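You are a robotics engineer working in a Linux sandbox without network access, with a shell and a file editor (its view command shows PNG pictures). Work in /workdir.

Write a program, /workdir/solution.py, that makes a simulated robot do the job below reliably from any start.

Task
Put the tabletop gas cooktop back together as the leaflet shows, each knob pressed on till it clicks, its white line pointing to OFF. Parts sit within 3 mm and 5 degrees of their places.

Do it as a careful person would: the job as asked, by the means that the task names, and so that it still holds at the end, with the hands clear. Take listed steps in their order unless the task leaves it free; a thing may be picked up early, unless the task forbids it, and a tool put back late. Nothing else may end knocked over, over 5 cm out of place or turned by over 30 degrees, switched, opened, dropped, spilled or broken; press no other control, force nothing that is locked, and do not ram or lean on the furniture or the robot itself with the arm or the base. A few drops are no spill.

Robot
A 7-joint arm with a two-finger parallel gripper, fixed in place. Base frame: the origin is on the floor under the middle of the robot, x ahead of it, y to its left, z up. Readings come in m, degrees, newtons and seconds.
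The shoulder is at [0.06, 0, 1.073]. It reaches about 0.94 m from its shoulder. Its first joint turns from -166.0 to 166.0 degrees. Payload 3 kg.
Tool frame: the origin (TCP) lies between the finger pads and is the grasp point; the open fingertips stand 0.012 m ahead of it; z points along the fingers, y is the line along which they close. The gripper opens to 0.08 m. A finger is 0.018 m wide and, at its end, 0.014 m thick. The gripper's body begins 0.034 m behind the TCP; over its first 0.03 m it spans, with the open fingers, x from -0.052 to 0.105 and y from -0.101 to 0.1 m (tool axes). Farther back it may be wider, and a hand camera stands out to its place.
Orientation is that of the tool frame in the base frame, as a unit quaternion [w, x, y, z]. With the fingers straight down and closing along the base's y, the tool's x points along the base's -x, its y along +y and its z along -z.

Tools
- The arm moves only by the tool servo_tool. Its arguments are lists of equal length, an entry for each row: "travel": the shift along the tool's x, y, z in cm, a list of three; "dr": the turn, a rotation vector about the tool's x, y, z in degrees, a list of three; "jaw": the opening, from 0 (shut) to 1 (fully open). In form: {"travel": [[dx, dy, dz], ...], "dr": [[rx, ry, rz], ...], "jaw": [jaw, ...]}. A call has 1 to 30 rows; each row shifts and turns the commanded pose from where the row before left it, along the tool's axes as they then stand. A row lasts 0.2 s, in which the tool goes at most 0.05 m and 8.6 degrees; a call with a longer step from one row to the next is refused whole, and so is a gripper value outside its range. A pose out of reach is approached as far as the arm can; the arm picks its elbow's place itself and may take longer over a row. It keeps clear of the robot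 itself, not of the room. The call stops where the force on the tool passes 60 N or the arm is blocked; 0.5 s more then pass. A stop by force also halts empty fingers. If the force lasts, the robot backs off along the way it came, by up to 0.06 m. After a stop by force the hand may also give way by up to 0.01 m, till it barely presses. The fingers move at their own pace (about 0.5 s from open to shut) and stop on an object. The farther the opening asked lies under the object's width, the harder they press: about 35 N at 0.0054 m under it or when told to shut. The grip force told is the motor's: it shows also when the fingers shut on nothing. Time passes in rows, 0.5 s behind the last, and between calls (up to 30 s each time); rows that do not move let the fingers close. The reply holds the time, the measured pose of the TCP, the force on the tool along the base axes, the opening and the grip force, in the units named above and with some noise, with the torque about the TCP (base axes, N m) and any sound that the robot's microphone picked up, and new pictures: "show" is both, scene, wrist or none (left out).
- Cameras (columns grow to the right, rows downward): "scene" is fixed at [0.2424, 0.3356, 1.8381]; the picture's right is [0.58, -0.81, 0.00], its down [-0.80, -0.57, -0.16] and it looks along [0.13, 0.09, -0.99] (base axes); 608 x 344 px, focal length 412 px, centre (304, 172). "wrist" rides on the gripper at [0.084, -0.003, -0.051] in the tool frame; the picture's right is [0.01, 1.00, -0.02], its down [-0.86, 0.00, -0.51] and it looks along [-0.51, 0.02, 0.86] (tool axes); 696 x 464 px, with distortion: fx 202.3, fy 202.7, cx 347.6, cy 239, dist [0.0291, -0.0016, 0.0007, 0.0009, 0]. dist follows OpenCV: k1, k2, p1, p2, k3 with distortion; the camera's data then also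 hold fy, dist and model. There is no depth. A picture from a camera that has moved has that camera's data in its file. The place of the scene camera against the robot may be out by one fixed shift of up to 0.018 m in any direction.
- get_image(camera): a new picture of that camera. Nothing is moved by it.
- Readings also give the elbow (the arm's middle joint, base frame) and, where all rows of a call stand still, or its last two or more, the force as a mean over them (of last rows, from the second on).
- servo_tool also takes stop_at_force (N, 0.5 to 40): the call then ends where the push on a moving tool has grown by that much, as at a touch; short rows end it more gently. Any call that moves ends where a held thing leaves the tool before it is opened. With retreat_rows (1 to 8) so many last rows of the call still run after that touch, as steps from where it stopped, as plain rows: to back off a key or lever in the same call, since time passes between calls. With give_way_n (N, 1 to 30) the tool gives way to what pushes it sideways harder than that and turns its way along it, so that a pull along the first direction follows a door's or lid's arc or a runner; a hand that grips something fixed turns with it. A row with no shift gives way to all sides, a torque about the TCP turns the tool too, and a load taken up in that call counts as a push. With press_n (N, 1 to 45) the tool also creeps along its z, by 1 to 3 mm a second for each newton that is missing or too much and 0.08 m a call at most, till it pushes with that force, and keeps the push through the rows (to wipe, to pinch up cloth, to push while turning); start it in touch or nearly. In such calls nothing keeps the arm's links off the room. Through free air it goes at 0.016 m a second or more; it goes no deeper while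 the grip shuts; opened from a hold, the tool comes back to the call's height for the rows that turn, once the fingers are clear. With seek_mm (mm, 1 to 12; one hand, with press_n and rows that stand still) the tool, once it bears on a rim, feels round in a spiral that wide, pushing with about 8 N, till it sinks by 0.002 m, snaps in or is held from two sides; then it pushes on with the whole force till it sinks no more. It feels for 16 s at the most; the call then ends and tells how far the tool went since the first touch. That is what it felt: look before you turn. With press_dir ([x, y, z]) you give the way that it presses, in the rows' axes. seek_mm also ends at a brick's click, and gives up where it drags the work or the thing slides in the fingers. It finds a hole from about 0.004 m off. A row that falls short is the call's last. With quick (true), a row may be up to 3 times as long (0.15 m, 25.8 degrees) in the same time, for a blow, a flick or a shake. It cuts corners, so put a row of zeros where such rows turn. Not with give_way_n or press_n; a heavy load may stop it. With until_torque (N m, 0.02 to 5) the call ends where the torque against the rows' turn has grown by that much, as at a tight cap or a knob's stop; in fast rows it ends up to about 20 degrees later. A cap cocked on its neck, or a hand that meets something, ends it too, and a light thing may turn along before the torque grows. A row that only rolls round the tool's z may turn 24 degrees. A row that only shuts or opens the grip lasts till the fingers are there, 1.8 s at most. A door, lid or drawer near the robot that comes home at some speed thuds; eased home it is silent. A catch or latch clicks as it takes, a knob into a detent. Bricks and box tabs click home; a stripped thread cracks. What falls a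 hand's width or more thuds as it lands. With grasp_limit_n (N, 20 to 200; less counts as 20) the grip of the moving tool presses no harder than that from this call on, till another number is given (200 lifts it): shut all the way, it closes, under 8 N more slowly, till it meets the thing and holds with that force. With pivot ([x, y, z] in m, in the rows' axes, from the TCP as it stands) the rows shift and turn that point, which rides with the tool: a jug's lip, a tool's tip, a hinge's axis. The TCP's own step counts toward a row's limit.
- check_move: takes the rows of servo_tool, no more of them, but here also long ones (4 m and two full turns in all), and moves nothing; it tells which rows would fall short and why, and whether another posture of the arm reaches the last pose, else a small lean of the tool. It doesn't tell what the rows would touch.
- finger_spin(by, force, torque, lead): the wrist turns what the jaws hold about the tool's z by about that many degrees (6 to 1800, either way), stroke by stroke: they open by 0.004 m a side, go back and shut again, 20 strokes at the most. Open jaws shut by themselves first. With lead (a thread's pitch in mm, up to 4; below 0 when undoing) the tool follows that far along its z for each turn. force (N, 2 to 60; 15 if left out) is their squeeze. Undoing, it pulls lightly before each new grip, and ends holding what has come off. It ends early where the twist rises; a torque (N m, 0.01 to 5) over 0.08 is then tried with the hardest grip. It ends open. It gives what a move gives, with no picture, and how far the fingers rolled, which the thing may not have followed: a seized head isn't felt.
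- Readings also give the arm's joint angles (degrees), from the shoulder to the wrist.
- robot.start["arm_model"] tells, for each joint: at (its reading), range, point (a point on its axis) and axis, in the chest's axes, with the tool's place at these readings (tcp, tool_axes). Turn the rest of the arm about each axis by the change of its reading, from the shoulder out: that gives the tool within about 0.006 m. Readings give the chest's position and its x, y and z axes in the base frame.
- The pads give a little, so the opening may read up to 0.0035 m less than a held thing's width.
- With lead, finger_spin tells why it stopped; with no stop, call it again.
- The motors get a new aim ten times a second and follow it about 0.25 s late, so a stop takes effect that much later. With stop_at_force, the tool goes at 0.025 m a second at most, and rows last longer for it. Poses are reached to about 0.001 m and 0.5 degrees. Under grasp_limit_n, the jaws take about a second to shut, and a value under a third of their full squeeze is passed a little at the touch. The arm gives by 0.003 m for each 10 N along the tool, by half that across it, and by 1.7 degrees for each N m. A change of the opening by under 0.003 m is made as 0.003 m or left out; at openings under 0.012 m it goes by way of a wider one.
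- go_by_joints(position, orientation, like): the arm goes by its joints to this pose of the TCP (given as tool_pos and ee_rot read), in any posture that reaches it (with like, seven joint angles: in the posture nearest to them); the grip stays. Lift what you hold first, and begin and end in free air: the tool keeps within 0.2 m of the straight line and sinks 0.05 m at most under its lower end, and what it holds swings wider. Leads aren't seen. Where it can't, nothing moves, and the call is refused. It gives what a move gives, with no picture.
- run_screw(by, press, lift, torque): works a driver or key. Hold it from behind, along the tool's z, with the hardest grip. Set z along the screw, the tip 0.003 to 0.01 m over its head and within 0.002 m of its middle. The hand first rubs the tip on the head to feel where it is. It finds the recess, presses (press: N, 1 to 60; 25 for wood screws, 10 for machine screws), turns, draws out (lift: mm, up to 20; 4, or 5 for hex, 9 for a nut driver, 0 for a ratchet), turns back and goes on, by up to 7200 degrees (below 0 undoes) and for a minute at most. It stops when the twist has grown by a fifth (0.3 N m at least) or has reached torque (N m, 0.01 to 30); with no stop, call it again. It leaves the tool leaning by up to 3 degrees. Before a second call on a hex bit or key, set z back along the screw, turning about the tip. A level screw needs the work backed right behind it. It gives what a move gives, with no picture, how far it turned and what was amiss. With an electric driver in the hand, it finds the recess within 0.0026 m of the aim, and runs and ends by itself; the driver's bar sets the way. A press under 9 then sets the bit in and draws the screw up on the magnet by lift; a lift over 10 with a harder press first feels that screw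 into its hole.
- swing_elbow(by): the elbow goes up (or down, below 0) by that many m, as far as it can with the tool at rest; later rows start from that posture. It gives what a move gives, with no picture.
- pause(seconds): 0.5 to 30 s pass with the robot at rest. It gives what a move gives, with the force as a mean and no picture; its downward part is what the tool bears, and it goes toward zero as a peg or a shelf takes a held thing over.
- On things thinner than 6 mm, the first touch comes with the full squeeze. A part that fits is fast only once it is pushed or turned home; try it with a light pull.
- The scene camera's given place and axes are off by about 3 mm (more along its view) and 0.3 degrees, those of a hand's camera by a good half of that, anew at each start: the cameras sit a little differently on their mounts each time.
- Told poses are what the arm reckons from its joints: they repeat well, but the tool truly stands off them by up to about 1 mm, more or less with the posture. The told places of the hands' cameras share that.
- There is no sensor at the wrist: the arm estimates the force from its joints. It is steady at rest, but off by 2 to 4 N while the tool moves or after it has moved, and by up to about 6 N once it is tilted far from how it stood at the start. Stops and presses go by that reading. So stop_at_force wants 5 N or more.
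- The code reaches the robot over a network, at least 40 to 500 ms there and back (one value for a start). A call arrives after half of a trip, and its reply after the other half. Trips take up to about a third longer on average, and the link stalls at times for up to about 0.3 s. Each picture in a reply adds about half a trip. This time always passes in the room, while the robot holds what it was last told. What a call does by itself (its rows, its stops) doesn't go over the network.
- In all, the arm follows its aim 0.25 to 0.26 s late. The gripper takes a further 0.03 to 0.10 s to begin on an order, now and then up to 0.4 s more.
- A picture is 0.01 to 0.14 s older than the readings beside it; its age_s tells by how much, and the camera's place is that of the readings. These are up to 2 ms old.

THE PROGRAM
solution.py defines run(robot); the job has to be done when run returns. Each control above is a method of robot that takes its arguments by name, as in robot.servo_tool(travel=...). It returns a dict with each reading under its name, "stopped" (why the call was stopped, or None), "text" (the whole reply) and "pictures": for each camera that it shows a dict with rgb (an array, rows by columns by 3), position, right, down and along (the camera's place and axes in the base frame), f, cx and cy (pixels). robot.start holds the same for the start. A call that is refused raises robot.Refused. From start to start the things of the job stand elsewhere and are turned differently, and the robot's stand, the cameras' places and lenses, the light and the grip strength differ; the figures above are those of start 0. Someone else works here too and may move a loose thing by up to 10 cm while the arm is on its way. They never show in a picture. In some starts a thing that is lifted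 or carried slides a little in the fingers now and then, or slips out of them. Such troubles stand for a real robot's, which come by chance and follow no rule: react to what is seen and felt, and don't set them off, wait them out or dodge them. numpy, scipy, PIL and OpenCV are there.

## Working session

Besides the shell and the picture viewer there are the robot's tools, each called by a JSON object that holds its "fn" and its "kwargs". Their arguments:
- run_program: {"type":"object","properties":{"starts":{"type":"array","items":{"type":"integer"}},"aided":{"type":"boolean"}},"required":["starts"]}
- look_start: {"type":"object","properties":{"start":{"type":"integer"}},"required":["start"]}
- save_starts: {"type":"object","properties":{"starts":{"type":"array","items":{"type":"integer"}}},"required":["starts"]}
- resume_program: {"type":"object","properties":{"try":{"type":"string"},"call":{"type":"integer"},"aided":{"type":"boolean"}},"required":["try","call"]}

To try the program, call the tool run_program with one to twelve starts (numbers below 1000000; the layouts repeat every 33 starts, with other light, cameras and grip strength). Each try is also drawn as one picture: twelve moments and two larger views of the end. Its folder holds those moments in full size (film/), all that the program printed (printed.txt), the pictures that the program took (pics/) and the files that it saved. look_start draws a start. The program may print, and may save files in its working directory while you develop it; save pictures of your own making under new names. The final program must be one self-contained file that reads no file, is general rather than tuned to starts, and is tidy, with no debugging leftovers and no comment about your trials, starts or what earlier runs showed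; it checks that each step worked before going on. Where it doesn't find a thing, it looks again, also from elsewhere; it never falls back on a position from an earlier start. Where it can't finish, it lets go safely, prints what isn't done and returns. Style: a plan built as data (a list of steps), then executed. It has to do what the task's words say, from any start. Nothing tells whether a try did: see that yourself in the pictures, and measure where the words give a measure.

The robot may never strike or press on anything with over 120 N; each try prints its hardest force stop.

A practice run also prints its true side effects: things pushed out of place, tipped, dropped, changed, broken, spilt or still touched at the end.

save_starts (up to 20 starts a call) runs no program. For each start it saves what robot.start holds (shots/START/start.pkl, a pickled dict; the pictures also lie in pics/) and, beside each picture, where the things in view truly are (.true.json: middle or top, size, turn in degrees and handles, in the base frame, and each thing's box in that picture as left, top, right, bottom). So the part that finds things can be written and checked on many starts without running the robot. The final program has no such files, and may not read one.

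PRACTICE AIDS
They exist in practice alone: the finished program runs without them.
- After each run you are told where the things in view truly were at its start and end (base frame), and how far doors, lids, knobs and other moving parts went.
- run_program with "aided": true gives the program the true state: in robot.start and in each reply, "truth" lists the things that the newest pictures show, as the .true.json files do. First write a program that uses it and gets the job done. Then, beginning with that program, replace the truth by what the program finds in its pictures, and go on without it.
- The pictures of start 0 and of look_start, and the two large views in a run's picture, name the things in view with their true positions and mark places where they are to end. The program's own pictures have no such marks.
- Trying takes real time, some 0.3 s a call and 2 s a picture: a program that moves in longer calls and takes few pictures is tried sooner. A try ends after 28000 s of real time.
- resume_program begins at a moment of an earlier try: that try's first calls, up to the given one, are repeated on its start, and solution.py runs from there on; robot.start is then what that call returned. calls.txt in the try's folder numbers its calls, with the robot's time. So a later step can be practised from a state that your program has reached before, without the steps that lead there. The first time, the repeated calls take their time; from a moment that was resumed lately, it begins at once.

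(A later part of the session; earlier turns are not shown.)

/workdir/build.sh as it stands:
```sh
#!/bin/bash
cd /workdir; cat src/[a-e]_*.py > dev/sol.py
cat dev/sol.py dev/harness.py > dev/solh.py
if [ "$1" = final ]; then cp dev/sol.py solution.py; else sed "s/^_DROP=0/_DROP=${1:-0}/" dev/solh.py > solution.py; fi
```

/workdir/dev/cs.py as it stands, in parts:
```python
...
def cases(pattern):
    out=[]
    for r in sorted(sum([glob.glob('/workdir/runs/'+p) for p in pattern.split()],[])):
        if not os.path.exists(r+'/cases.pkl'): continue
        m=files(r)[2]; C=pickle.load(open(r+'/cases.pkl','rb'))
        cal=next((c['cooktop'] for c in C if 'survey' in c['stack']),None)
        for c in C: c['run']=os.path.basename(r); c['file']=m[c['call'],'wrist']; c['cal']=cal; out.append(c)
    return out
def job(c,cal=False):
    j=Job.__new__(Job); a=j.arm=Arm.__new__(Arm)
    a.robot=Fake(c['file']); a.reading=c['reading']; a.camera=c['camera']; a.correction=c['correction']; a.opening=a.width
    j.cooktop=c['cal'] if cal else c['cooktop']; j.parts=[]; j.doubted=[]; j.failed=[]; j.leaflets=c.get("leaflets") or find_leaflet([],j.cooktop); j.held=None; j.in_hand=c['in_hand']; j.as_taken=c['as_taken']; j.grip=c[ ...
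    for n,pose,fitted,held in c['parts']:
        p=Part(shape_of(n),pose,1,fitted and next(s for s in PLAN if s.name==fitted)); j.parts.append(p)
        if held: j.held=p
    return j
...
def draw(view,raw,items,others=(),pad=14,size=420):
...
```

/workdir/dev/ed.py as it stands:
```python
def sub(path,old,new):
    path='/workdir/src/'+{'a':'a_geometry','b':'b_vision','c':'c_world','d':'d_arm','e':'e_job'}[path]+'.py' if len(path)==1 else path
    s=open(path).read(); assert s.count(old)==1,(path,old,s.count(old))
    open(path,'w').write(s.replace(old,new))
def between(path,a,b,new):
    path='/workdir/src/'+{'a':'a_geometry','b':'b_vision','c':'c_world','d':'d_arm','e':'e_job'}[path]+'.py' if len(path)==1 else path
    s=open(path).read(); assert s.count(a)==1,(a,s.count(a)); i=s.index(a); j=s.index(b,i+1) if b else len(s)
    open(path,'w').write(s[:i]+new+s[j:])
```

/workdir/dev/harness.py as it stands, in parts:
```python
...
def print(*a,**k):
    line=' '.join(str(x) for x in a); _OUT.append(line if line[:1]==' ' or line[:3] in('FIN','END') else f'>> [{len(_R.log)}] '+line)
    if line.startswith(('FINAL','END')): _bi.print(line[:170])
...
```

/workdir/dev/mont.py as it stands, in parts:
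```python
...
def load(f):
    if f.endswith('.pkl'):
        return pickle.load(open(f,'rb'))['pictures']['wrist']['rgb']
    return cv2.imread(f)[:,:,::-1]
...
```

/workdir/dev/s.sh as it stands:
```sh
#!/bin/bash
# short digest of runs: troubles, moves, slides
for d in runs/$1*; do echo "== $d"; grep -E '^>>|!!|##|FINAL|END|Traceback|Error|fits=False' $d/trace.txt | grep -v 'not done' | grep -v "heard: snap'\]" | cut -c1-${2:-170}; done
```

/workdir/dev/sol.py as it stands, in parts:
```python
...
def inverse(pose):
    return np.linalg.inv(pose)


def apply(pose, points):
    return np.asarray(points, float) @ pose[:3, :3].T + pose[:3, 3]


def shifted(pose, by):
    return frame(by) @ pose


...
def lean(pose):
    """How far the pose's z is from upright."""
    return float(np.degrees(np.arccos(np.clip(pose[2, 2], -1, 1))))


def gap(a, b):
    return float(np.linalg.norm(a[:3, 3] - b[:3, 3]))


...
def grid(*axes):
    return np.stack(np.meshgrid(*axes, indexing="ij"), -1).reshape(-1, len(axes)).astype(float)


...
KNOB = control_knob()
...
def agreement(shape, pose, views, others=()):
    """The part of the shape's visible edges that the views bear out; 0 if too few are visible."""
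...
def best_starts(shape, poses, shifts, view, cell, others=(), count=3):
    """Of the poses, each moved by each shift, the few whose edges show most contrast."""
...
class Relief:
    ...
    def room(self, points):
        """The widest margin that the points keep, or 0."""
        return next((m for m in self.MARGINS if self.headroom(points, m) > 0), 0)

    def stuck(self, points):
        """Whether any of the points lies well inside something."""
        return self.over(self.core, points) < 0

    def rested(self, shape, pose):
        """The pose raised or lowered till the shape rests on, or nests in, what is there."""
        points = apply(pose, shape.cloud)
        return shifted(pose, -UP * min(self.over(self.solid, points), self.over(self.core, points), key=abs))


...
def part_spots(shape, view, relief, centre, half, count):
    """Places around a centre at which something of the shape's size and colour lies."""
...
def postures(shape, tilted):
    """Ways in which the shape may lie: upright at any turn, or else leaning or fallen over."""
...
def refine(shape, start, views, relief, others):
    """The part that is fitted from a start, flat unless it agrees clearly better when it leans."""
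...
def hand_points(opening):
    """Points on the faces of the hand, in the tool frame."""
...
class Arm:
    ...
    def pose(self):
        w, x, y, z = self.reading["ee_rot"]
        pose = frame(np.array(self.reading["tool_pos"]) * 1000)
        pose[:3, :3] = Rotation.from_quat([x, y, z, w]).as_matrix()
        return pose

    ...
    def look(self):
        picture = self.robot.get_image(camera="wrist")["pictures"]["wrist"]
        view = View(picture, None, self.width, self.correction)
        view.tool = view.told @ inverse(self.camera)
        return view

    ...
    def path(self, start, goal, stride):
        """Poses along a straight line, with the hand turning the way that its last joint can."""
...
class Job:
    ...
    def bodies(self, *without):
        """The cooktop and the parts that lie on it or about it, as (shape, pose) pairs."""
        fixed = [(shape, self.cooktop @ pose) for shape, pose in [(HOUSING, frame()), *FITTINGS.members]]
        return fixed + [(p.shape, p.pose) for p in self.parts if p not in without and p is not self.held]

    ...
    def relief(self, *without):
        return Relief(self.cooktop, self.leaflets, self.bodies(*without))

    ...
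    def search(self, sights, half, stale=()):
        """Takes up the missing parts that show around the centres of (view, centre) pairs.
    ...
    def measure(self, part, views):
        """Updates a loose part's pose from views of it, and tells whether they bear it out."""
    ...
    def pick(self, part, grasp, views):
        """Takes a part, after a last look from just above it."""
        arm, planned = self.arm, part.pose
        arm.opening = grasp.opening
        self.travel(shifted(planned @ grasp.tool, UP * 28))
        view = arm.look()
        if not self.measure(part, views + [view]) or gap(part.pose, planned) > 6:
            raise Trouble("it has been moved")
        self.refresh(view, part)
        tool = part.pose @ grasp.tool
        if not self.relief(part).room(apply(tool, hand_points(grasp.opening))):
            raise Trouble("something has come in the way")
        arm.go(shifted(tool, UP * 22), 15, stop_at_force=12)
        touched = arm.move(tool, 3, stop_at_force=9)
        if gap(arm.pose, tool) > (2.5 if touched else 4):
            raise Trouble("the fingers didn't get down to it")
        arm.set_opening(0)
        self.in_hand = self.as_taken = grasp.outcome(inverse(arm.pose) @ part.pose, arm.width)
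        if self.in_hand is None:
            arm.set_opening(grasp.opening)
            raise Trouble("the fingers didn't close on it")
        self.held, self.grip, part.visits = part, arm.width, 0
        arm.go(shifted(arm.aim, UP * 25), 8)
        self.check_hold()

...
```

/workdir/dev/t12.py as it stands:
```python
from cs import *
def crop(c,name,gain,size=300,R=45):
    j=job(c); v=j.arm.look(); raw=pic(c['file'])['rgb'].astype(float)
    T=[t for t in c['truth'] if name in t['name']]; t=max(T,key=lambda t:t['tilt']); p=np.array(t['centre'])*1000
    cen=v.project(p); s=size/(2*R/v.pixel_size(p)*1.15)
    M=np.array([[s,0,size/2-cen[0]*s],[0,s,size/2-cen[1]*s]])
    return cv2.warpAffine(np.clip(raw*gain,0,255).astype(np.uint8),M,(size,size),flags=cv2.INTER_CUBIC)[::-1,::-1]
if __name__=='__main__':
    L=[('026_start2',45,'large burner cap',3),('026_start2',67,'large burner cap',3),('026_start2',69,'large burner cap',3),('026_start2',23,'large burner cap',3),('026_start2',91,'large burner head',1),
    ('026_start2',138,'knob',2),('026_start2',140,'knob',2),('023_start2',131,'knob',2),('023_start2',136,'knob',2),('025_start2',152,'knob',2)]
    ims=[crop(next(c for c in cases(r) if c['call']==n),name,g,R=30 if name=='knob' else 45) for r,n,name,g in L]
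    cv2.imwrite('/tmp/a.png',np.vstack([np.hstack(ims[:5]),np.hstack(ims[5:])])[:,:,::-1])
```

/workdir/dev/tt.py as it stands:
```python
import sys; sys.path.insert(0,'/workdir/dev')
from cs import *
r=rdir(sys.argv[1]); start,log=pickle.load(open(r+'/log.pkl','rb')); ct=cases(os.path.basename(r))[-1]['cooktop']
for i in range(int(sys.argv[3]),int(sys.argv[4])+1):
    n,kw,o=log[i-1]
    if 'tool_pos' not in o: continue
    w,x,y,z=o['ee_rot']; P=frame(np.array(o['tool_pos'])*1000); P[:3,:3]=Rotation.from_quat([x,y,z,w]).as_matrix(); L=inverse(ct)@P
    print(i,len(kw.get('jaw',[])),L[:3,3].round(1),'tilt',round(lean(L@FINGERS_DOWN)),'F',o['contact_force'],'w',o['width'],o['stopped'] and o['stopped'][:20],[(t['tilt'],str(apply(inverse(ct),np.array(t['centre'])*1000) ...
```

```bash
cd /workdir && python - <<'E'
import sys; sys.path.insert(0,'dev')
from ed import *
sub('e','''if not self.relief(part).room(apply(tool, hand_points(grasp.opening))):''','''if self.relief(part).stuck(apply(tool, hand_points(grasp.opening))):''')
E
./build.sh 0.5; cat > dev/t14.py <<'E'
from t12 import *
import time
ims=[]
C=cases('031_start70')
for n in (331,333):
    c=next(c for c in C if c['call']==n); j=job(c); v=j.arm.look()
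    part=min((p for p in j.parts if p.shape is KNOB),key=lambda p:gap(p.pose,j.cooktop))
    t=time.time(); ok=j.measure(part,[v]); print(n,ok,part.score,(inverse(j.cooktop)@part.pose)[:3,3],lean(part.pose),time.time()-t)
    if not ok:
        j.parts.remove(part); j.search([(v,part.pose[:3,3])],(130,130))
        part=min((p for p in j.parts if p.shape is KNOB),key=lambda p:gap(p.pose,j.cooktop)); print('  ',part.score,(inverse(j.cooktop)@part.pose)[:3,3],lean(part.pose),time.time()-t)
    ims+=[crop(c,'knob',1.5,420),draw(v,pic(c['file'])['rgb'],[(KNOB,part.pose,(255,0,0))],j.bodies(part),pad=30)]
cv2.imwrite('/tmp/a.png',np.hstack(ims)[:,:,::-1])
E
cd dev && python t14.py
```

```text
331 False 1 [-45.25 -87.44  14.51] 0.19359868156175164 2.5933749675750732
   0.47700048133185796 [-95.63  12.33  46.16] 26.435381080229604 31.213632583618164
333 False 1 [-95.63  12.33  46.16] 26.435381080229604 3.738976001739502
   0.7210791661486033 [-105.46   83.36   11.48] 0.0046393723718439325 4.294082164764404
```

View /tmp/a.png

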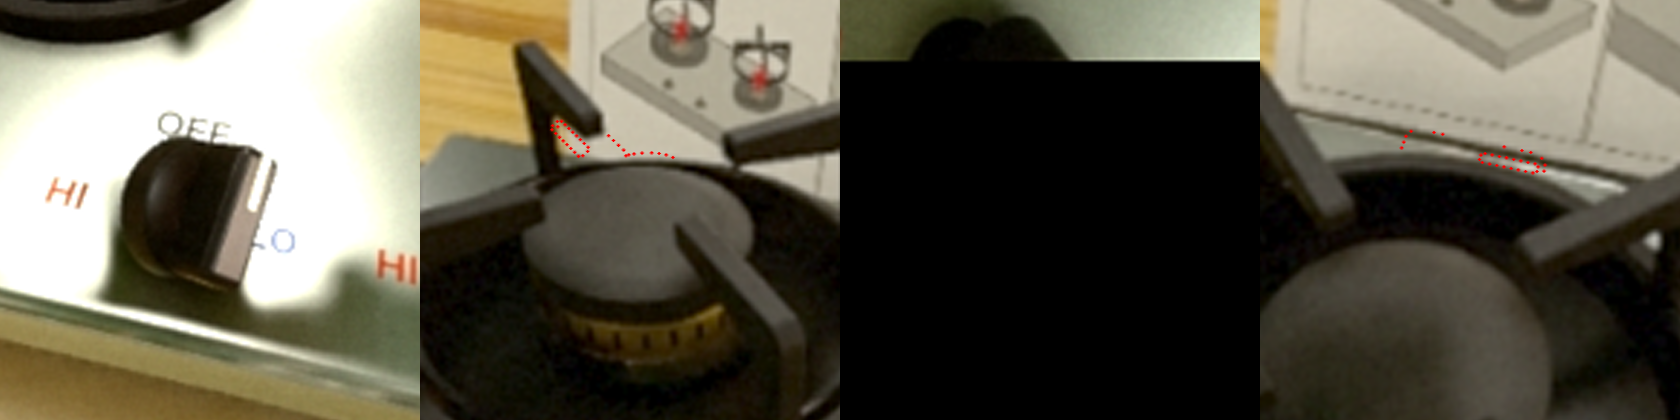

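```bash
cd /workdir && cat > dev/t14.py <<'E'
from t12 import *
ims=[]
C=cases('031_start70')
c=next(c for c in C if c['call']==331); j=job(c); v=j.arm.look()
part=min((p for p in j.parts if p.shape is KNOB),key=lambda p:gap(p.pose,j.cooktop))
j.parts.remove(part); rel,oth=j.relief(),j.bodies()
spots=part_spots(KNOB,v,rel,part.pose[:3,3],(130,130),4); print([apply(inverse(j.cooktop),s) for s in spots])
for place in (apply(j.cooktop,(-34,-91,21)),spots[0]):
    poses=[rel.rested(KNOB, shifted(p, place - p[:3, :3] @ KNOB.middle)) for p in postures(KNOB,True)]
    steps=np.arange(-10,11,2)
    for s in best_starts(KNOB,poses,grid(steps,steps,[0]),v,2,oth,4):
        b=refine(KNOB,s,[v],rel,oth)
        print(round(lean(s)),round(lean(b.pose)),apply(inverse(j.cooktop)@b.pose,KNOB.middle),round(b.score,2),round(agreement(KNOB,b.pose,[v],oth),2),gap(b.pose,rel.rested(KNOB,b.pose)))
        ims.append(draw(v,pic(c['file'])['rgb'],[(KNOB,b.pose,(255,0,0))],oth,pad=14,size=300))
cv2.imwrite('/tmp/a.png',np.vstack([np.hstack(ims[:4]),np.hstack(ims[4:])])[:,:,::-1])
E
cd dev && python t14.py
```

```text
[array([-40.05, -89.74,   0.  ]), array([-65.05,  60.26,   0.  ]), array([-145.05,   20.26,    0.  ]), array([-145.05,   -7.24,    0.  ])]
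122 116 [ -36.3 -105.2   34.9] 0.22 0.59 15.068605467236011
122 124 [ -33.14 -106.62   41.12] -0.26 0.55 29.539467742643524
122 113 [ -36.27 -105.26   35.1 ] 0.15 0.57 16.43535885173287
86 89 [-41.61 -83.43  15.08] 0.62 0.75 2.4633421258542967
122 111 [ -37.16 -103.99   31.03] 0.33 0.54 9.663974358605287
86 93 [-41.34 -81.46  12.61] 0.43 0.6 4.111727597402819
86 90 [-40.29 -83.57  16.64] 0.47 0.59 0.5892037783829664
86 89 [-41.57 -97.99  20.65] 0.47 0.51 2.1548430637512865
```

View /tmp/a.png

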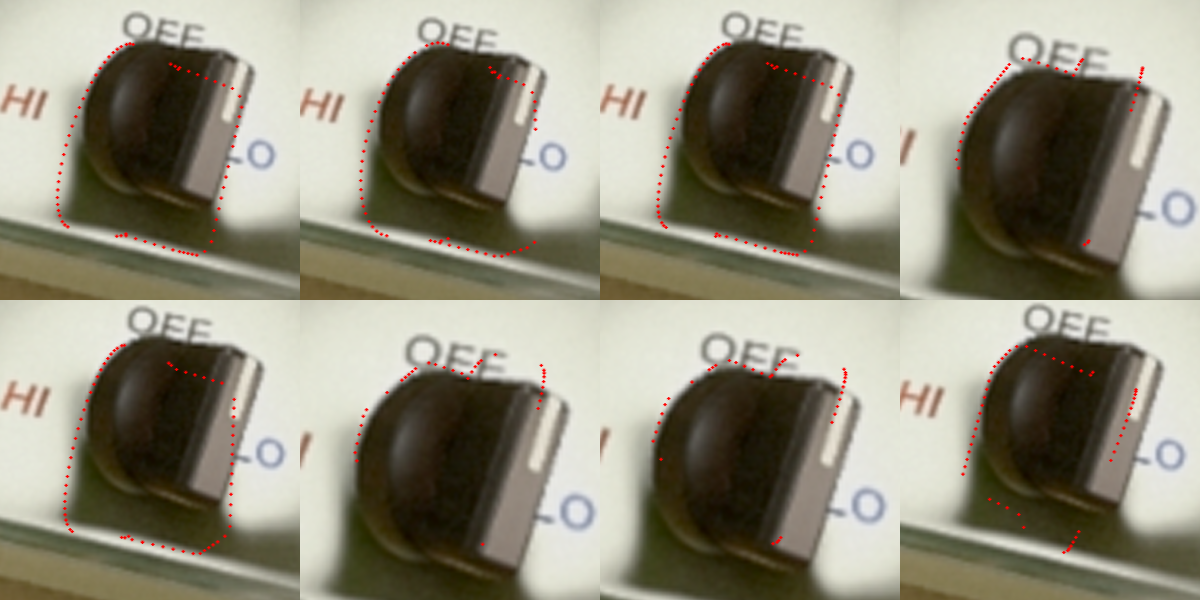

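```bash
cd /workdir && python - <<'E'
import sys; sys.path.insert(0,'dev')
from ed import *
between('c','''    steps = np.arange(-10, 11, 2)
    starts = best_starts(shape, poses''','''    return max((refine(shape, s''','''    shifts = grid(range(-10, 11, 2), range(-10, 11, 2), [0])
    groups = [[p for p in poses if low <= lean(p) < high] for low, high in ((0, 35), (35, 60), (60, 181))]
    starts = [start for group, count in zip(groups, (4 if tilted else 2, 2, 4))
              for start in best_starts(shape, group, shifts, views[-1], 2, others, count)]
''')
E
./build.sh 0.5; cat > dev/t14.py <<'E'
from t12 import *
import time
ims=[]
C=cases('031_start70')
for n in (331,):
    c=next(c for c in C if c['call']==n); j=job(c); v=j.arm.look()
    part=min((p for p in j.parts if p.shape is KNOB),key=lambda p:gap(p.pose,j.cooktop))
    t=time.time(); ok=j.measure(part,[v]); print(n,ok,part.score,(inverse(j.cooktop)@part.pose)[:3,3],lean(part.pose),time.time()-t)
    if not ok:
        j.parts.remove(part); j.search([(v,part.pose[:3,3])],(130,130))
        part=min((p for p in j.parts if p.shape is KNOB),key=lambda p:gap(p.pose,j.cooktop)); print('  ',part.score,apply(inverse(j.cooktop)@part.pose,KNOB.middle),lean(part.pose),time.time()-t)
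    ims+=[draw(v,pic(c['file'])['rgb'],[(KNOB,part.pose,(255,0,0))],j.bodies(part),pad=30)]
cv2.imwrite('/tmp/a.png',np.hstack(ims)[:,:,::-1])
E
cd dev && python t14.py
```

```text
331 False 1 [-45.25 -87.44  14.51] 0.19359868156175164 2.727900743484497
   0.7973367499009211 [-33.9  -90.67  19.4 ] 47.85476985717594 31.912436723709106
```

{"fn": "run_program", "kwargs": {"starts": [72,76,70,80,82,84], "aided": true}}

```text
start 72: the program ran to its end; ended at 570 s after 444 calls; force stops 1, the hardest at 60 N; side effects: none; picture: runs/032_start72/film.png
truly, at the start (base frame, m): large drip bowl middle [0.092, 0.695, 0.753], turned -35.0 degrees; large burner head middle [0.179, 0.575, 0.754], turned -66.0 degrees; large burner cap middle [0.36, 0.466, 0.752], turned -88.0 degrees; large pan support middle [0.186, 0.846, 0.77], turned -35.0 degrees; small drip bowl middle [0.668, 0.271, 0.753], turned 86.0 degrees; small burner head middle [0.305, 0.515, 0.754], turned 81.0 degrees; small burner cap middle [0.451, 0.37, 0.752], turned -25.0 degrees; small pan support middle [0.794, 0.485, 0.77], turned 47.0 degrees; cooktop knob middle [-0.025, 0.779, 0.755], turned -115.0 degrees; cooktop knob middle [0.637, 0.442, 0.757], turned 93.0 degrees
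truly, at the end (base frame, m): large drip bowl middle [0.359, 0.71, 0.803], turned -55.0 degrees; large burner head middle [0.359, 0.71, 0.811], turned 19.0 degrees; large burner cap middle [0.359, 0.71, 0.823], turned -64.0 degrees; large pan support middle [0.36, 0.71, 0.82], turned -125.0 degrees; small drip bowl middle [0.539, 0.583, 0.803], turned 102.0 degrees; small burner head middle [0.539, 0.582, 0.811], turned 34.0 degrees; small burner cap middle [0.539, 0.583, 0.823], turned 109.0 degrees; small pan support middle [0.54, 0.584, 0.82], turned 55.0 degrees; cooktop knob middle [0.414, 0.527, 0.81], turned -35.0 degrees; cooktop knob middle [0.34, 0.578, 0.81], turned -35.0 degrees; tabletop gas cooktop middle [0.43, 0.628, 0.777], turned -35.0 degrees; cooktop board middle [0.403, 0.59, 0.74], turned -35.0 degrees; cooktop leaflet middle [0.616, 0.855, 0.869], turned -46.0 degrees
FINAL OK 1.0/-1 0.8/-1 1.0/-1 0.3/-1 1.0/-1 0.8/-1 1.4/-1/y0 2.2/-1/y0 0.0/-0/y0 1.0/-0/y0 clicks 2
END cpu 73 calls 444 t 570 fmax 44

start 76: the program ran to its end; ended at 685 s after 455 calls; force stops 0; side effects: none; picture: runs/032_start76/film.png
truly, at the start (base frame, m): large drip bowl middle [0.371, 0.671, 0.763], turned -57.0 degrees; large burner head middle [0.527, 0.33, 0.764], turned -124.0 degrees; large burner cap middle [0.415, 0.516, 0.762], turned 3.0 degrees; large pan support middle [0.514, 0.776, 0.78], turned -57.0 degrees; small drip bowl middle [0.672, 0.158, 0.763], turned -55.0 degrees; small burner head middle [0.593, 0.28, 0.764], turned 4.0 degrees; small burner cap middle [0.466, 0.452, 0.762], turned -152.0 degrees; small pan support middle [0.911, 0.278, 0.78], turned -155.0 degrees; cooktop knob middle [0.285, 0.751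, 0.767], turned 137.0 degrees; cooktop knob middle [0.755, 0.256, 0.767], turned 89.0 degrees
truly, at the end (base frame, m): large drip bowl middle [0.623, 0.584, 0.813], turned -45.0 degrees; large burner head middle [0.624, 0.585, 0.821], turned -154.0 degrees; large burner cap middle [0.624, 0.585, 0.833], turned 23.0 degrees; large pan support middle [0.624, 0.585, 0.83], turned -147.0 degrees; small drip bowl middle [0.744, 0.402, 0.813], turned -29.0 degrees; small burner head middle [0.743, 0.4, 0.821], turned 37.0 degrees; small burner cap middle [0.743, 0.4, 0.833], turned 166.0 degrees; small pan support middle [0.744, 0.401, 0.83], turned -147.0 degrees; cooktop knob middle [0.606, 0.395, 0.819], turned -57.0 degrees; cooktop knob middle [0.557, 0.47, 0.819], turned -57.0 degrees; tabletop gas cooktop middle [0.659, 0.483, 0.787], turned -57.0 degrees; cooktop board middle [0.62, 0.458, 0.75], turned -57.0 degrees
FINAL OK 0.8/-1 2.2/-1 0.9/-0 0.3/-0 0.9/-0 0.3/-0 0.9/-0/y0 1.5/-0/y0 0.4/-1/y0 0.4/-1/y0 clicks 2
END cpu 66 calls 455 t 684 fmax 37

start 70: the program ran to its end; ended at 639 s after 401 calls; force stops 1, the hardest at 106 N; side effects: none; picture: runs/032_start70/film.png
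truly, at the start (base frame, m): large drip bowl middle [0.494, 0.497, 0.766], turned -79.0 degrees; large burner head middle [0.502, 0.313, 0.767], turned 23.0 degrees; large burner cap middle [0.526, 0.134, 0.764], turned -153.0 degrees; large pan support middle [0.666, 0.54, 0.783], turned -79.0 degrees; small drip bowl middle [0.595, -0.129, 0.766], turned 58.0 degrees; small burner head middle [0.538, 0.008, 0.767], turned 150.0 degrees; small burner cap middle [0.505, 0.219, 0.764], turned 60.0 degrees; small pan support middle [0.809, -0.205, 0.783], turned -158.0 degrees; cooktop knob middle [0.516, 0.621, 0.77], turned -11.0 degrees; cooktop knob middle [0.65, -0.268, 0.766], turned 101.0 degrees; cooktop board middle [0.644, 0.205, 0.753], turned -79.0 degrees; tabletop gas cooktop middle [0.689, 0.213, 0.79], turned -79.0 degrees
truly, at the end (base frame, m): large drip bowl middle [0.695, 0.321, 0.816], turned -113.0 degrees; large burner head middle [0.695, 0.322, 0.824], turned 109.0 degrees; large burner cap middle [0.695, 0.321, 0.835], turned 168.0 degrees; large pan support middle [0.696, 0.32, 0.833], turned 101.0 degrees; small drip bowl middle [0.737, 0.105, 0.816], turned 87.0 degrees; small burner head middle [0.737, 0.105, 0.824], turned 161.0 degrees; small burner cap middle [0.736, 0.105, 0.835], turned 85.0 degrees; small pan support middle [0.739, 0.104, 0.833], turned -170.0 degrees; cooktop knob middle [0.591, 0.24, 0.822], turned -79.0 degrees; cooktop knob middle [0.607, 0.152, 0.822], turned -80.0 degrees; tabletop gas cooktop middle [0.689, 0.213, 0.79], turned -79.0 degrees; cooktop board middle [0.644, 0.205, 0.753], turned -79.0 degrees; cooktop leaflet middle [0.95, 0.248, 0.881], turned -78.0 degrees
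FINAL BAD 1.5/1 3.0/1 1.9/1 3.0/1 1.5/-0 2.0/-0 2.6/1/y0 5.0/1/y-1 2.4/0/y0 1.8/0/y-1 clicks 2
END cpu 178 calls 401 t 639 fmax 40

start 80: the program ran to its end; ended at 542 s after 323 calls; force stops 0; side effects: none; picture: runs/032_start80/film.png
truly, at the start (base frame, m): large drip bowl middle [0.09, 0.61, 0.753], turned -31.0 degrees; large burner head middle [0.38, 0.382, 0.754], turned -64.0 degrees; large burner cap middle [0.197, 0.479, 0.752], turned 68.0 degrees; large pan support middle [0.173, 0.766, 0.77], turned -31.0 degrees; small drip bowl middle [0.638, 0.261, 0.753], turned 105.0 degrees; small burner head middle [0.273, 0.438, 0.754], turned 13.0 degrees; small burner cap middle [0.479, 0.315, 0.752], turned -48.0 degrees; small pan support middle [0.792, 0.375, 0.77], turned 24.0 degrees; cooktop knob middle [-0.006, 0.661, 0.757], turned -176.0 degrees; cooktop knob middle [0.707, 0.195, 0.757], turned -78.0 degrees; tabletop gas cooktop middle [0.431, 0.564, 0.777], turned -31.0 degrees; cooktop board middle [0.407, 0.525, 0.74], turned -31.0 degrees
truly, at the end (base frame, m): large drip bowl middle [0.356, 0.641, 0.803], turned -81.0 degrees; large burner head middle [0.355, 0.641, 0.811], turned -105.0 degrees; large burner cap middle [0.356, 0.64, 0.823], turned 20.0 degrees; large pan support middle [0.173, 0.766, 0.77], turned -31.0 degrees; small drip bowl middle [0.544, 0.527, 0.803], turned 135.0 degrees; small burner head middle [0.544, 0.526, 0.811], turned -3.0 degrees; small burner cap middle [0.311, 0.553, 0.816], turned -31.0 degrees; small pan support middle [0.792, 0.375, 0.77], turned 24.0 degrees; cooktop knob middle [-0.006, 0.661, 0.757], turned -176.0 degrees; cooktop knob middle [0.707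, 0.195, 0.757], turned -78.0 degrees; tabletop gas cooktop middle [0.431, 0.564, 0.777], turned -31.0 degrees; cooktop board middle [0.407, 0.525, 0.74], turned -31.0 degrees
FINAL BAD 1.8/-1 1.5/-1 0.8/-1 1.7/-1 1.8/-0 233.0/-7/t90 220.4/-51/y0 292.0/-51/y-35 382.3/-53/y-145 390.9/-53/y-47 clicks 0
END cpu 188 calls 323 t 542 fmax 4

start 82: the program ran to its end; ended at 563 s after 381 calls; force stops 0; side effects: none; picture: runs/032_start82/film.png
truly, at the start (base frame, m): large drip bowl middle [0.092, 0.65, 0.749], turned -43.0 degrees; large burner head middle [0.326, 0.385, 0.75], turned -27.0 degrees; large burner cap middle [0.153, 0.485, 0.748], turned -74.0 degrees; large pan support middle [0.205, 0.787, 0.766], turned -43.0 degrees; small drip bowl middle [0.616, 0.121, 0.749], turned 48.0 degrees; small burner head middle [0.404, 0.315, 0.75], turned 180.0 degrees; small burner cap middle [0.233, 0.454, 0.748], turned 166.0 degrees; small pan support middle [0.735, 0.363, 0.766], turned -50.0 degrees; cooktop knob middle [0.01, 0.731, 0.753], turned 179.0 degrees; cooktop knob middle [0.664, 0.269, 0.753], turned 26.0 degrees
truly, at the end (base frame, m): large drip bowl middle [0.357, 0.627, 0.799], turned -58.0 degrees; large burner head middle [0.358, 0.627, 0.807], turned 12.0 degrees; large burner cap middle [0.358, 0.627, 0.819], turned -27.0 degrees; large pan support middle [0.358, 0.627, 0.816], turned 137.0 degrees; small drip bowl middle [0.519, 0.478, 0.799], turned 88.0 degrees; small burner head middle [0.518, 0.477, 0.807], turned -178.0 degrees; small burner cap middle [0.517, 0.477, 0.819], turned 159.0 degrees; small pan support middle [0.52, 0.477, 0.816], turned -43.0 degrees; cooktop knob middle [0.321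, 0.5, 0.806], turned -43.0 degrees; cooktop knob middle [0.387, 0.439, 0.806], turned -43.0 degrees; tabletop gas cooktop middle [0.417, 0.537, 0.773], turned -43.0 degrees; cooktop board middle [0.385, 0.503, 0.736], turned -43.0 degrees; cooktop leaflet middle [0.604, 0.764, 0.865], turned -49.0 degrees
FINAL OK 1.1/-1 0.7/-1 0.3/-1 1.1/-1 0.3/-1 2.0/-1 0.3/-1/y-0 1.0/-1/y-0 0.5/-1/y-0 0.5/-1/y-0 clicks 2
END cpu 98 calls 381 t 563 fmax 19

start 84: the program ran to its end; ended at 553 s after 411 calls; force stops 0; side effects: none; picture: runs/032_start84/film.png
truly, at the start (base frame, m): large drip bowl middle [0.191, 0.578, 0.755], turned -38.0 degrees; large burner head middle [0.267, 0.435, 0.756], turned 15.0 degrees; large burner cap middle [0.446, 0.329, 0.754], turned -72.0 degrees; large pan support middle [0.291, 0.725, 0.772], turned -38.0 degrees; small drip bowl middle [0.675, 0.218, 0.755], turned -42.0 degrees; small burner head middle [0.573, 0.229, 0.756], turned -144.0 degrees; small burner cap middle [0.362, 0.399, 0.754], turned 145.0 degrees; small pan support middle [0.834, 0.379, 0.772], turned 37.0 degrees; cooktop knob middle [0.182, 0.763, 0.759], turned 66.0 degrees; cooktop knob middle [0.798, 0.166, 0.759], turned 127.0 degrees; cooktop board middle [0.497, 0.459, 0.742], turned -38.0 degrees; tabletop gas cooktop middle [0.525, 0.495, 0.779], turned -38.0 degrees
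truly, at the end (base frame, m): large drip bowl middle [0.459, 0.58, 0.805], turned -65.0 degrees; large burner head middle [0.458, 0.581, 0.813], turned 98.0 degrees; large burner cap middle [0.459, 0.58, 0.825], turned -95.0 degrees; large pan support middle [0.459, 0.581, 0.822], turned -127.0 degrees; small drip bowl middle [0.632, 0.446, 0.805], turned -20.0 degrees; small burner head middle [0.631, 0.446, 0.813], turned -171.0 degrees; small burner cap middle [0.631, 0.446, 0.825], turned 123.0 degrees; small pan support middle [0.632, 0.446, 0.822], turned -38.0 degrees; cooktop knob middle [0.433, 0.45, 0.811], turned -38.0 degrees; cooktop knob middle [0.505, 0.395, 0.811], turned -38.0 degrees; tabletop gas cooktop middle [0.525, 0.495, 0.779], turned -38.0 degrees; cooktop board middle [0.497, 0.459, 0.742], turned -38.0 degrees; cooktop leaflet middle [0.649, 0.745, 0.871], turned -38.0 degrees
FINAL OK 1.3/-0 0.7/-0 0.4/-0 1.4/-0 1.3/-0 1.4/-0 1.2/-0/y1 0.7/-0/y-0 0.8/-1/y-0 0.7/-1/y-0 clicks 2
END cpu 77 calls 411 t 553 fmax 28
```

```bash
cd /workdir && dev/s.sh 032 130 | grep -v SLIDE | grep -v 'check_hold' | head -120
```

```text
== runs/032_start70
      [58] !!DROP small drip bowl 9/10 [('[132.  15.  22.]', 14)]
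>> [58] small drip bowl: the arm was stopped: injected drop
      [142] !!DROP large burner cap 4/9 [('[-19. -80.  12.]', 12)]
>> [142] large burner cap: the arm was stopped: injected drop
>> [150] large burner cap: it isn't where it was seen
>> [160] large burner cap: it isn't where it was seen
>> [168] large burner cap: it isn't where it was seen
>> [172] large burner cap: it isn't where it was seen
>> [184] large burner cap: it isn't where it was seen
      [246] !!DROP large pan support 11/13 [('[-137.   38.   40.]', 11)]
>> [246] large pan support: the arm was stopped: injected drop
      [312] !!DROP cooktop knob 11/13 [('[-98. -87.  14.]', 0), ('[ 466. -121.  -40.]', 15)]
>> [312] left knob: the arm was stopped: injected drop
      [361] !!DROP cooktop knob 18/25 [('[-45. -87.  16.]', 0), ('[157. -97.  14.]', 0)]
>> [361] right knob: the arm was stopped: injected drop
      [388] ## servo_tool {} ['heard: snap', 'stopped in row 2: the force on the tool passed its limit at 106 N (the readings are 
FINAL BAD 1.5/1 3.0/1 1.9/1 3.0/1 1.5/-0 2.0/-0 2.6/1/y0 5.0/1/y-1 2.4/0/y0 1.8/0/y-1 clicks 2
END cpu 178 calls 401 t 639 fmax 40
== runs/032_start72
      [58] !!DROP small drip bowl 8/12 [('[208. -29.   8.]', 0)]
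>> [58] small drip bowl: the arm was stopped: injected drop
      [120] !!DROP small burner head 4/9 [('[ 39. -68.  11.]', 13)]
>> [120] small burner head: the arm was stopped: injected drop
      [183] !!DROP small burner cap 2/8 [('[ 151. -181.  -43.]', 180)]
>> [183] small burner cap: the arm was stopped: injected drop
  [191 t=259 cpu=0.2] choose_grasp w=44 cost 46.0 fits=False at [-2.2  0.6 -0.7] twist 150 tilt 48 slack 314
  [212 t=290 cpu=0.1] choose_grasp w=44 cost 9.8 fits=False at [-10.2   2.7  11.3] twist 4 tilt 30 slack 31
      [262] !!DROP large pan support 5/8 [('[-287.   28.   -1.]', 20)]
>> [262] large pan support: the arm was stopped: injected drop
      [300] ## servo_tool {} ['stopped in row 4: the held thing left the tool; the commanded pose is now the measured one'] [0.5, 
>> [300] small pan support: the arm was stopped: stopped in row 4: the held thing left the tool; the commanded pose is now the mea
      [314] ## servo_tool {} ['heard: thud'] [1.4, -0.5, 0.3] 0.0209
      [315] !!DROP small pan support 0/9 [('[371.  93. -25.]', 0)]
>> [315] small pan support: the arm was stopped: injected drop
      [329] ## servo_tool {} ['stopped in row 3: the held thing left the tool; the commanded pose is now the measured one'] [-1.3,
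>> [329] small pan support: the arm was stopped: stopped in row 3: the held thing left the tool; the commanded pose is now the mea
      [378] ## servo_tool {} ['heard: snap', 'stopped in row 1: the force on the tool passed its limit at 60 N (the readings are f
  [389 t=503 cpu=0.3] choose_grasp w=32 cost 3.0 fits=False at [ 1.  -0.  27.4] twist -27 tilt 26 slack 20
FINAL OK 1.0/-1 0.8/-1 1.0/-1 0.3/-1 1.0/-1 0.8/-1 1.4/-1/y0 2.2/-1/y0 0.0/-0/y0 1.0/-0/y0 clicks 2
END cpu 73 calls 444 t 570 fmax 44
== runs/032_start76
      [32] ## servo_tool {} ['stopped in row 2: the held thing left the tool; the commanded pose is now the measured one'] [0.1, 0
>> [32] large drip bowl: the arm was stopped: stopped in row 2: the held thing left the tool; the commanded pose is now the measur
      [33] ## servo_tool {} ['stopped in row 1: the held thing left the tool; the commanded pose is now the measured one'] [0.1, 0
      [49] !!DROP large drip bowl 8/11 [('[-179.  -31.    9.]', 0)]
>> [49] large drip bowl: the arm was stopped: injected drop
      [88] !!DROP small drip bowl 7/9 [('[154. -15.  18.]', 10)]
>> [88] small drip bowl: the arm was stopped: injected drop
      [129] !!DROP large burner head 7/10 [('[-58. -40.  14.]', 15)]
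>> [129] large burner head: the arm was stopped: injected drop
      [171] !!DROP small burner head 4/7 [('[121. -40.  13.]', 19)]
>> [171] small burner head: the arm was stopped: injected drop
  [179 t=266 cpu=0.2] choose_grasp w=43 cost 46.0 fits=False at [-1.6  1.6  3.7] twist 199 tilt 57 slack 188
>> [182] small burner head: it has been moved
  [187 t=286 cpu=0.2] choose_grasp w=43 cost 46.0 fits=False at [ 1.9 -0.5  3.5] twist 166 tilt 18 slack 29
>> [189] small burner head: it has been moved
      [225] ## servo_tool {} ['stopped in row 3: the held thing left the tool; the commanded pose is now the measured one'] [0.6, 
>> [225] large burner cap: the arm was stopped: stopped in row 3: the held thing left the tool; the commanded pose is now the meas
      [285] !!DROP large pan support 13/14 [('[-119.   29.   39.]', 10)]
>> [285] large pan support: the arm was stopped: injected drop
      [324] ## servo_tool {} ['heard: thud'] [-1.4, -0.7, -1.1] 0.0208
      [325] !!DROP small pan support 1/7 [('[277.  94. -24.]', 0)]
>> [325] small pan support: the arm was stopped: injected drop
  [355 t=536 cpu=0.7] choose_grasp w=33 cost 2.5 fits=False at [ 0.  0. 25.] twist 84 tilt 0 slack 61
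      [386] !!DROP cooktop knob 2/9 [('[-428. -163.  -37.]', 0), ('[ 124. -158.  -37.]', 0)]
>> [386] left knob: the arm was stopped: injected drop
FINAL OK 0.8/-1 2.2/-1 0.9/-0 0.3/-0 0.9/-0 0.3/-0 0.9/-0/y0 1.5/-0/y0 0.4/-1/y0 0.4/-1/y0 clicks 2
END cpu 66 calls 455 t 684 fmax 37
== runs/032_start80
      [35] !!DROP large drip bowl 2/10 [('[-276.  -97.  -42.]', 0)]
>> [35] large drip bowl: the arm was stopped: injected drop
      [99] !!DROP large burner head 9/14 [('[-50. -45.   9.]', 0)]
>> [99] large burner head: the arm was stopped: injected drop
      [159] ## servo_tool {} ['heard: thud'] [0.2, -0.2, 0.9] 0.0705
      [160] !!DROP large burner cap 0/8 [('[-156. -184.  -43.]', 0)]
>> [160] large burner cap: the arm was stopped: injected drop
      [200] !!DROP small burner cap 2/8 [('[ 153. -187.  -43.]', 180)]
>> [200] small burner cap: the arm was stopped: injected drop
  [208 t=266 cpu=0.2] choose_grasp w=44 cost 51.0 fits=False at [-1.3  0.7 -0.9] twist -11 tilt 30 slack 340
  [230 t=300 cpu=0.1] choose_grasp !!NO GRASP
>> [230] small burner cap: the hand can't get at it
  [235 t=307 cpu=0.1] choose_grasp w=44 cost 46.0 fits=False at [ 2.2  0.6 -0.7] twist 173 tilt 48 slack 323
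>> [258] small burner cap: it isn't where it was seen
>> [266] small burner cap: it isn't where it was seen
>> [274] small burner cap: it isn't where it was seen
>> [280] small burner cap: it isn't where it was seen
>> [286] small burner cap: it isn't where it was seen
>> [292] small burner cap: it isn't where it was seen
>> [298] small burner cap: it isn't where it was seen
>> [306] small burner cap: it isn't where it was seen
>> [312] small burner cap: it isn't where it was seen
>> [320] small burner cap: it has been moved
FINAL BAD 1.8/-1 1.5/-1 0.8/-1 1.7/-1 1.8/-0 233.0/-7/t90 220.4/-51/y0 292.0/-51/y-35 382.3/-53/y-145 390.9/-53/y-47 clicks 0
END cpu 188 calls 323 t 542 fmax 4
== runs/032_start82
      [56] !!DROP small drip bowl 9/13 [('[270. -34. -42.]', 0)]
>> [56] small drip bowl: the arm was stopped: injected drop
      [95] !!DROP large burner head 7/12 [('[-45. -51.   9.]', 0)]
>> [95] large burner head: the arm was stopped: injected drop
      [157] !!DROP large burner cap 0/9 [('[-157. -199.  -43.]', 0)]
>> [157] large burner cap: the arm was stopped: injected drop
      [197] !!DROP small burner cap 7/10 [('[ 64. -26.   7.]', 0)]
>> [197] small burner cap: the arm was stopped: injected drop
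      [237] !!DROP large pan support 11/13 [('[-139.   33.   39.]', 11)]
>> [237] large pan support: the arm was stopped: injected drop
      [303] !!DROP cooktop knob 1/19 [('[-400. -128.  -38.]', 0), ('[363. -24. -38.]', 0)]
>> [303] left knob: the arm was stopped: injected drop
      [319] ## servo_tool {} ['heard: thud'] [-1.3, -0.6, -0.5] 0.0268
      [320] !!DROP cooktop knob 12/30 [('[-265. -110.  -38.]', 0), ('[363. -24. -38.]', 0)]
>> [320] left knob: the arm was stopped: injected drop
FINAL OK 1.1/-1 0.7/-1 0.3/-1 1.1/-1 0.3/-1 2.0/-1 0.3/-1/y-0 1.0/-1/y-0 0.5/-1/y-0 0.5/-1/y-0 clicks 2
END cpu 98 calls 381 t 563 fmax 19
== runs/032_start84
      [34] !!DROP large drip bowl 8/10 [('[-138.    4.   21.]', 11)]
>> [34] large drip bowl: the arm was stopped: injected drop
      [65] !!MOVED small drip bowl [0.675, 0.218, 0.755] 0 -> [0.726, 0.265, 0.755] 0
>> [67] small drip bowl: it has been moved
      [127] ## servo_tool {} ['stopped in row 3: the held thing left the tool; the commanded pose is now the measured one'] [1.3, 
>> [127] small burner head: the arm was stopped: stopped in row 3: the held thing left the tool; the commanded pose is now the mea
```

```bash
cd /workdir && cat dev/chk.py; echo "70 695 321 695 322 695 321 696 320 737 105 737 105 736 105 739 104 591 240 607 152 689 213 -79" | python dev/chk.py; grep -E 'press_home|FOLLOWED|calibrate' runs/032_start7[02]/trace.txt | cut -c1-260; python dev/tt.py 032_start70 'knob' 380 392; python dev/tt.py 032_start72 'knob' 368 381;  python - <<'E'
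import pickle
for r,n in(('70',388),('72',378)):
    s,L=pickle.load(open(f'/workdir/runs/032_start{r}/log.pkl','rb'))
    print(L[n-1][1]); print([l for l in L[n-1][2]['text'].split('\n') if 'stop' in l or 'heard' in l])
E
```

```text
"""offsets (mm) of the true end places from the seats; line: start, xy of LB LH LC LS SB SH SC SS K K cooktop, yaw"""
import sys,numpy as np
seats=np.array([(-105,30)]*4+[(115,30)]*4+[(-45,-88),(45,-88)],float)-(0,3.4)
for l in sys.stdin:
    v=np.array(l.split(),float); p=v[1:21].reshape(10,2)-v[21:23]; best=None
    for y in np.radians(v[23]+np.linspace(-.5,.5,21)):
        q=p@np.array([[np.cos(y),-np.sin(y)],[np.sin(y),np.cos(y)]])
        if q[8,0]>q[9,0]: q[[8,9]]=q[[9,8]]
        d=np.linalg.norm(q-seats,axis=1)
        if best is None or d@d<best@best: best=d
    print(int(v[0]),best.round(1),'max %.1f'%best.max())
70 [0.3 0.9 0.3 1.4 0.2 0.2 0.9 2.4 0.3 0.9] max 2.4
runs/032_start70/trace.txt:  [14 t=27 cpu=0.5] calibrate [683.4 212.1 806.3] -79.37 cam [ 0.4 -0.7 -2.1] [-0.8 -1.9  0.4]/10deg
runs/032_start70/trace.txt:  [340 t=552 cpu=0.0] press_home 45.3:0 42.6:0 29.3:-1 29.2:5 29.1:12 29.1:19 29.0:24 28.9:31 28.8:37 23.9:34* 24.0:-1
runs/032_start70/trace.txt:  [389 t=626 cpu=0.0] press_home 46.0:-2 42.8:-2 29.9:0 29.8:6 29.7:12 29.3:18 29.1:24 28.9:28 28.7:35 24.2:1* 24.2:1
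runs/032_start72/trace.txt:  [14 t=27 cpu=0.5] calibrate [427.5 624.  794.8] -35.19 cam [-0.  -0.5 -1.6] [-2.  -0.   1.3]/10deg
runs/032_start72/trace.txt:  [379 t=492 cpu=0.0] press_home 44.6:1 31.0:6 30.9:12 30.9:19 30.8:25 29.5:29 29.2:33 28.9:39 28.8:42 24.3:1* 24.3:5
runs/032_start72/trace.txt:  [432 t=557 cpu=0.0] press_home 61.3:0 48.3:0 45.1:-0 31.6:0 31.5:6 31.4:12 31.3:18 30.9:24 29.7:27* 29.8:0
380 1 [ 44.9 -86.   42.8] tilt 0 F [0.4, -2.2, -2.1] w 0.0122 None [(0, '[-45. -87.  16.]'), (1, '[ 45. -86.  30.]')]
381 10 [ 44.8 -85.4  29.9] tilt 0 F [0.9, -1.0, 0.1] w 0.0122 stopped in row 10: t [(0, '[-45. -87.  16.]'), (1, '[ 45. -86.  17.]')]
382 2 [ 44.8 -85.   29.8] tilt 0 F [-0.4, -1.2, 5.9] w 0.0122 None [(0, '[-45. -87.  16.]'), (1, '[ 45. -85.  17.]')]
383 2 [ 44.8 -85.   29.7] tilt 0 F [-0.8, -2.0, 11.6] w 0.0122 None [(0, '[-45. -87.  16.]'), (1, '[ 45. -85.  17.]')]
384 2 [ 44.7 -84.8  29.3] tilt 0 F [-3.2, -2.6, 17.7] w 0.0122 None [(0, '[-45. -87.  16.]'), (0, '[ 45. -85.  17.]')]
385 2 [ 44.8 -84.7  29.1] tilt 0 F [-5.5, -1.4, 23.6] w 0.0122 None [(0, '[-45. -87.  16.]'), (0, '[ 45. -85.  17.]')]
386 2 [ 44.8 -84.7  28.9] tilt 0 F [-7.3, -1.8, 28.2] w 0.0122 None [(0, '[-45. -87.  16.]'), (0, '[ 45. -85.  17.]')]
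387 2 [ 44.7 -84.6  28.7] tilt 0 F [-9.9, -2.6, 34.6] w 0.0122 None [(0, '[-45. -87.  16.]'), (1, '[ 45. -85.  17.]')]
388 2 [ 44.8 -84.1  24.2] tilt 0 F [-2.6, 1.1, 1.3] w 0.0124 stopped in row 2: th [(0, '[-44. -86.  16.]'), (0, '[ 45. -86.  16.]')]
389 1 [ 44.7 -84.1  24.2] tilt 0 F [-2.8, 0.7, 1.3] w 0.0124 None [(0, '[-44. -86.  16.]'), (0, '[ 45. -86.  16.]')]
390 1 [ 45.3 -83.   24.1] tilt 0 F [0.8, -0.2, 0.3] w 0.0194 None [(0, '[-44. -86.  16.]'), (0, '[ 45. -86.  16.]')]
391 4 [ 45.1 -83.3  58.5] tilt 0 F [1.0, -1.1, -0.4] w 0.0194 None [(0, '[-44. -86.  16.]'), (0, '[ 45. -86.  16.]')]
392 1 [ 45.  -83.3  58.5] tilt 0 F [1.0, -1.1, -0.4] w 0.0 None [(0, '[-44. -86.  16.]'), (0, '[ 45. -86.  16.]')]
369 1 [-45.  -88.1  44.6] tilt 0 F [1.2, -0.1, 0.6] w 0.0122 None [(22, '[-459. -134.  -40.]'), (0, '[-45. -88.  29.]')]
370 11 [-44.8 -88.   31. ] tilt 1 F [0.0, -1.6, 6.0] w 0.0122 None [(22, '[-459. -134.  -40.]'), (0, '[-45. -88.  16.]')]
371 2 [-45.  -87.9  30.9] tilt 1 F [-1.1, -4.5, 12.5] w 0.0122 None [(22, '[-459. -134.  -40.]'), (0, '[-45. -88.  16.]')]
372 2 [-45.1 -88.   30.9] tilt 1 F [-1.6, -7.4, 19.1] w 0.0122 None [(22, '[-459. -134.  -40.]'), (0, '[-45. -88.  16.]')]
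373 2 [-45.2 -87.9  30.8] tilt 1 F [-2.4, -9.9, 25.2] w 0.0122 None [(22, '[-459. -134.  -40.]'), (0, '[-45. -88.  16.]')]
374 2 [-45.1 -87.3  29.5] tilt 1 F [-2.3, -10.3, 29.0] w 0.0122 None [(22, '[-459. -134.  -40.]'), (1, '[-45. -88.  16.]')]
375 2 [-45.1 -87.2  29.2] tilt 1 F [-2.5, -10.0, 33.0] w 0.0122 None [(22, '[-459. -134.  -40.]'), (1, '[-45. -88.  16.]')]
376 2 [-45.1 -87.2  28.9] tilt 1 F [-3.2, -12.3, 39.2] w 0.0122 None [(22, '[-459. -134.  -40.]'), (1, '[-46. -87.  15.]')]
377 1 [-45.1 -87.1  28.8] tilt 1 F [-3.4, -12.9, 41.5] w 0.0122 None [(22, '[-459. -134.  -40.]'), (1, '[-46. -87.  15.]')]
378 1 [-44.9 -86.8  24.3] tilt 1 F [0.7, 1.4, 1.2] w 0.0124 stopped in row 1: th [(22, '[-459. -134.  -40.]'), (0, '[-45. -88.  15.]')]
379 1 [-44.9 -86.8  24.3] tilt 1 F [0.2, -1.3, 4.6] w 0.0124 None [(22, '[-459. -134.  -40.]'), (0, '[-45. -88.  15.]')]
380 1 [-45.1 -86.7  24.3] tilt 1 F [-0.2, -0.1, 4.3] w 0.0196 None [(22, '[-459. -134.  -40.]'), (0, '[-45. -88.  15.]')]
381 4 [-45.1 -86.8  58.6] tilt 1 F [0.9, -0.5, 0.0] w 0.0194 None [(22, '[-459. -134.  -40.]'), (0, '[-45. -88.  15.]')]
{'travel': [[5.4583570351951495e-05, -0.0005974201765212683, 0.14999880036109517], [5.4583570351951495e-05, -0.0005974201765205578, 0.14999880036109517]], 'dr': [[-1.987248514094071e-22, -4.6590404872815e-18, -6.027082892343403e-16], [-1.987248514094071e-22, -1.553042476467997e-18, -6.027021039233402e-16]], 'jaw': [0.0, 0.0]}
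['heard: snap', 'stops so far: 1, the hardest at 106 N', 'stopped in row 2: the force on the tool passed its limit at 106 N (the readings are from after the stop); the commanded pose is now the measured one']
{'travel': [[0.0010747691670076164, 6.821465602939725e-05, 0.14999613401016632]], 'dr': [[-6.106018994147248e-18, -5.175388881001778e-17, -1.8289778134314006e-15]], 'jaw': [0.0]}
['heard: snap', 'stops so far: 1, the hardest at 60 N', 'stopped in row 1: the force on the tool passed its limit at 60 N (the readings are from after the stop); the commanded pose is now the measured one']
```

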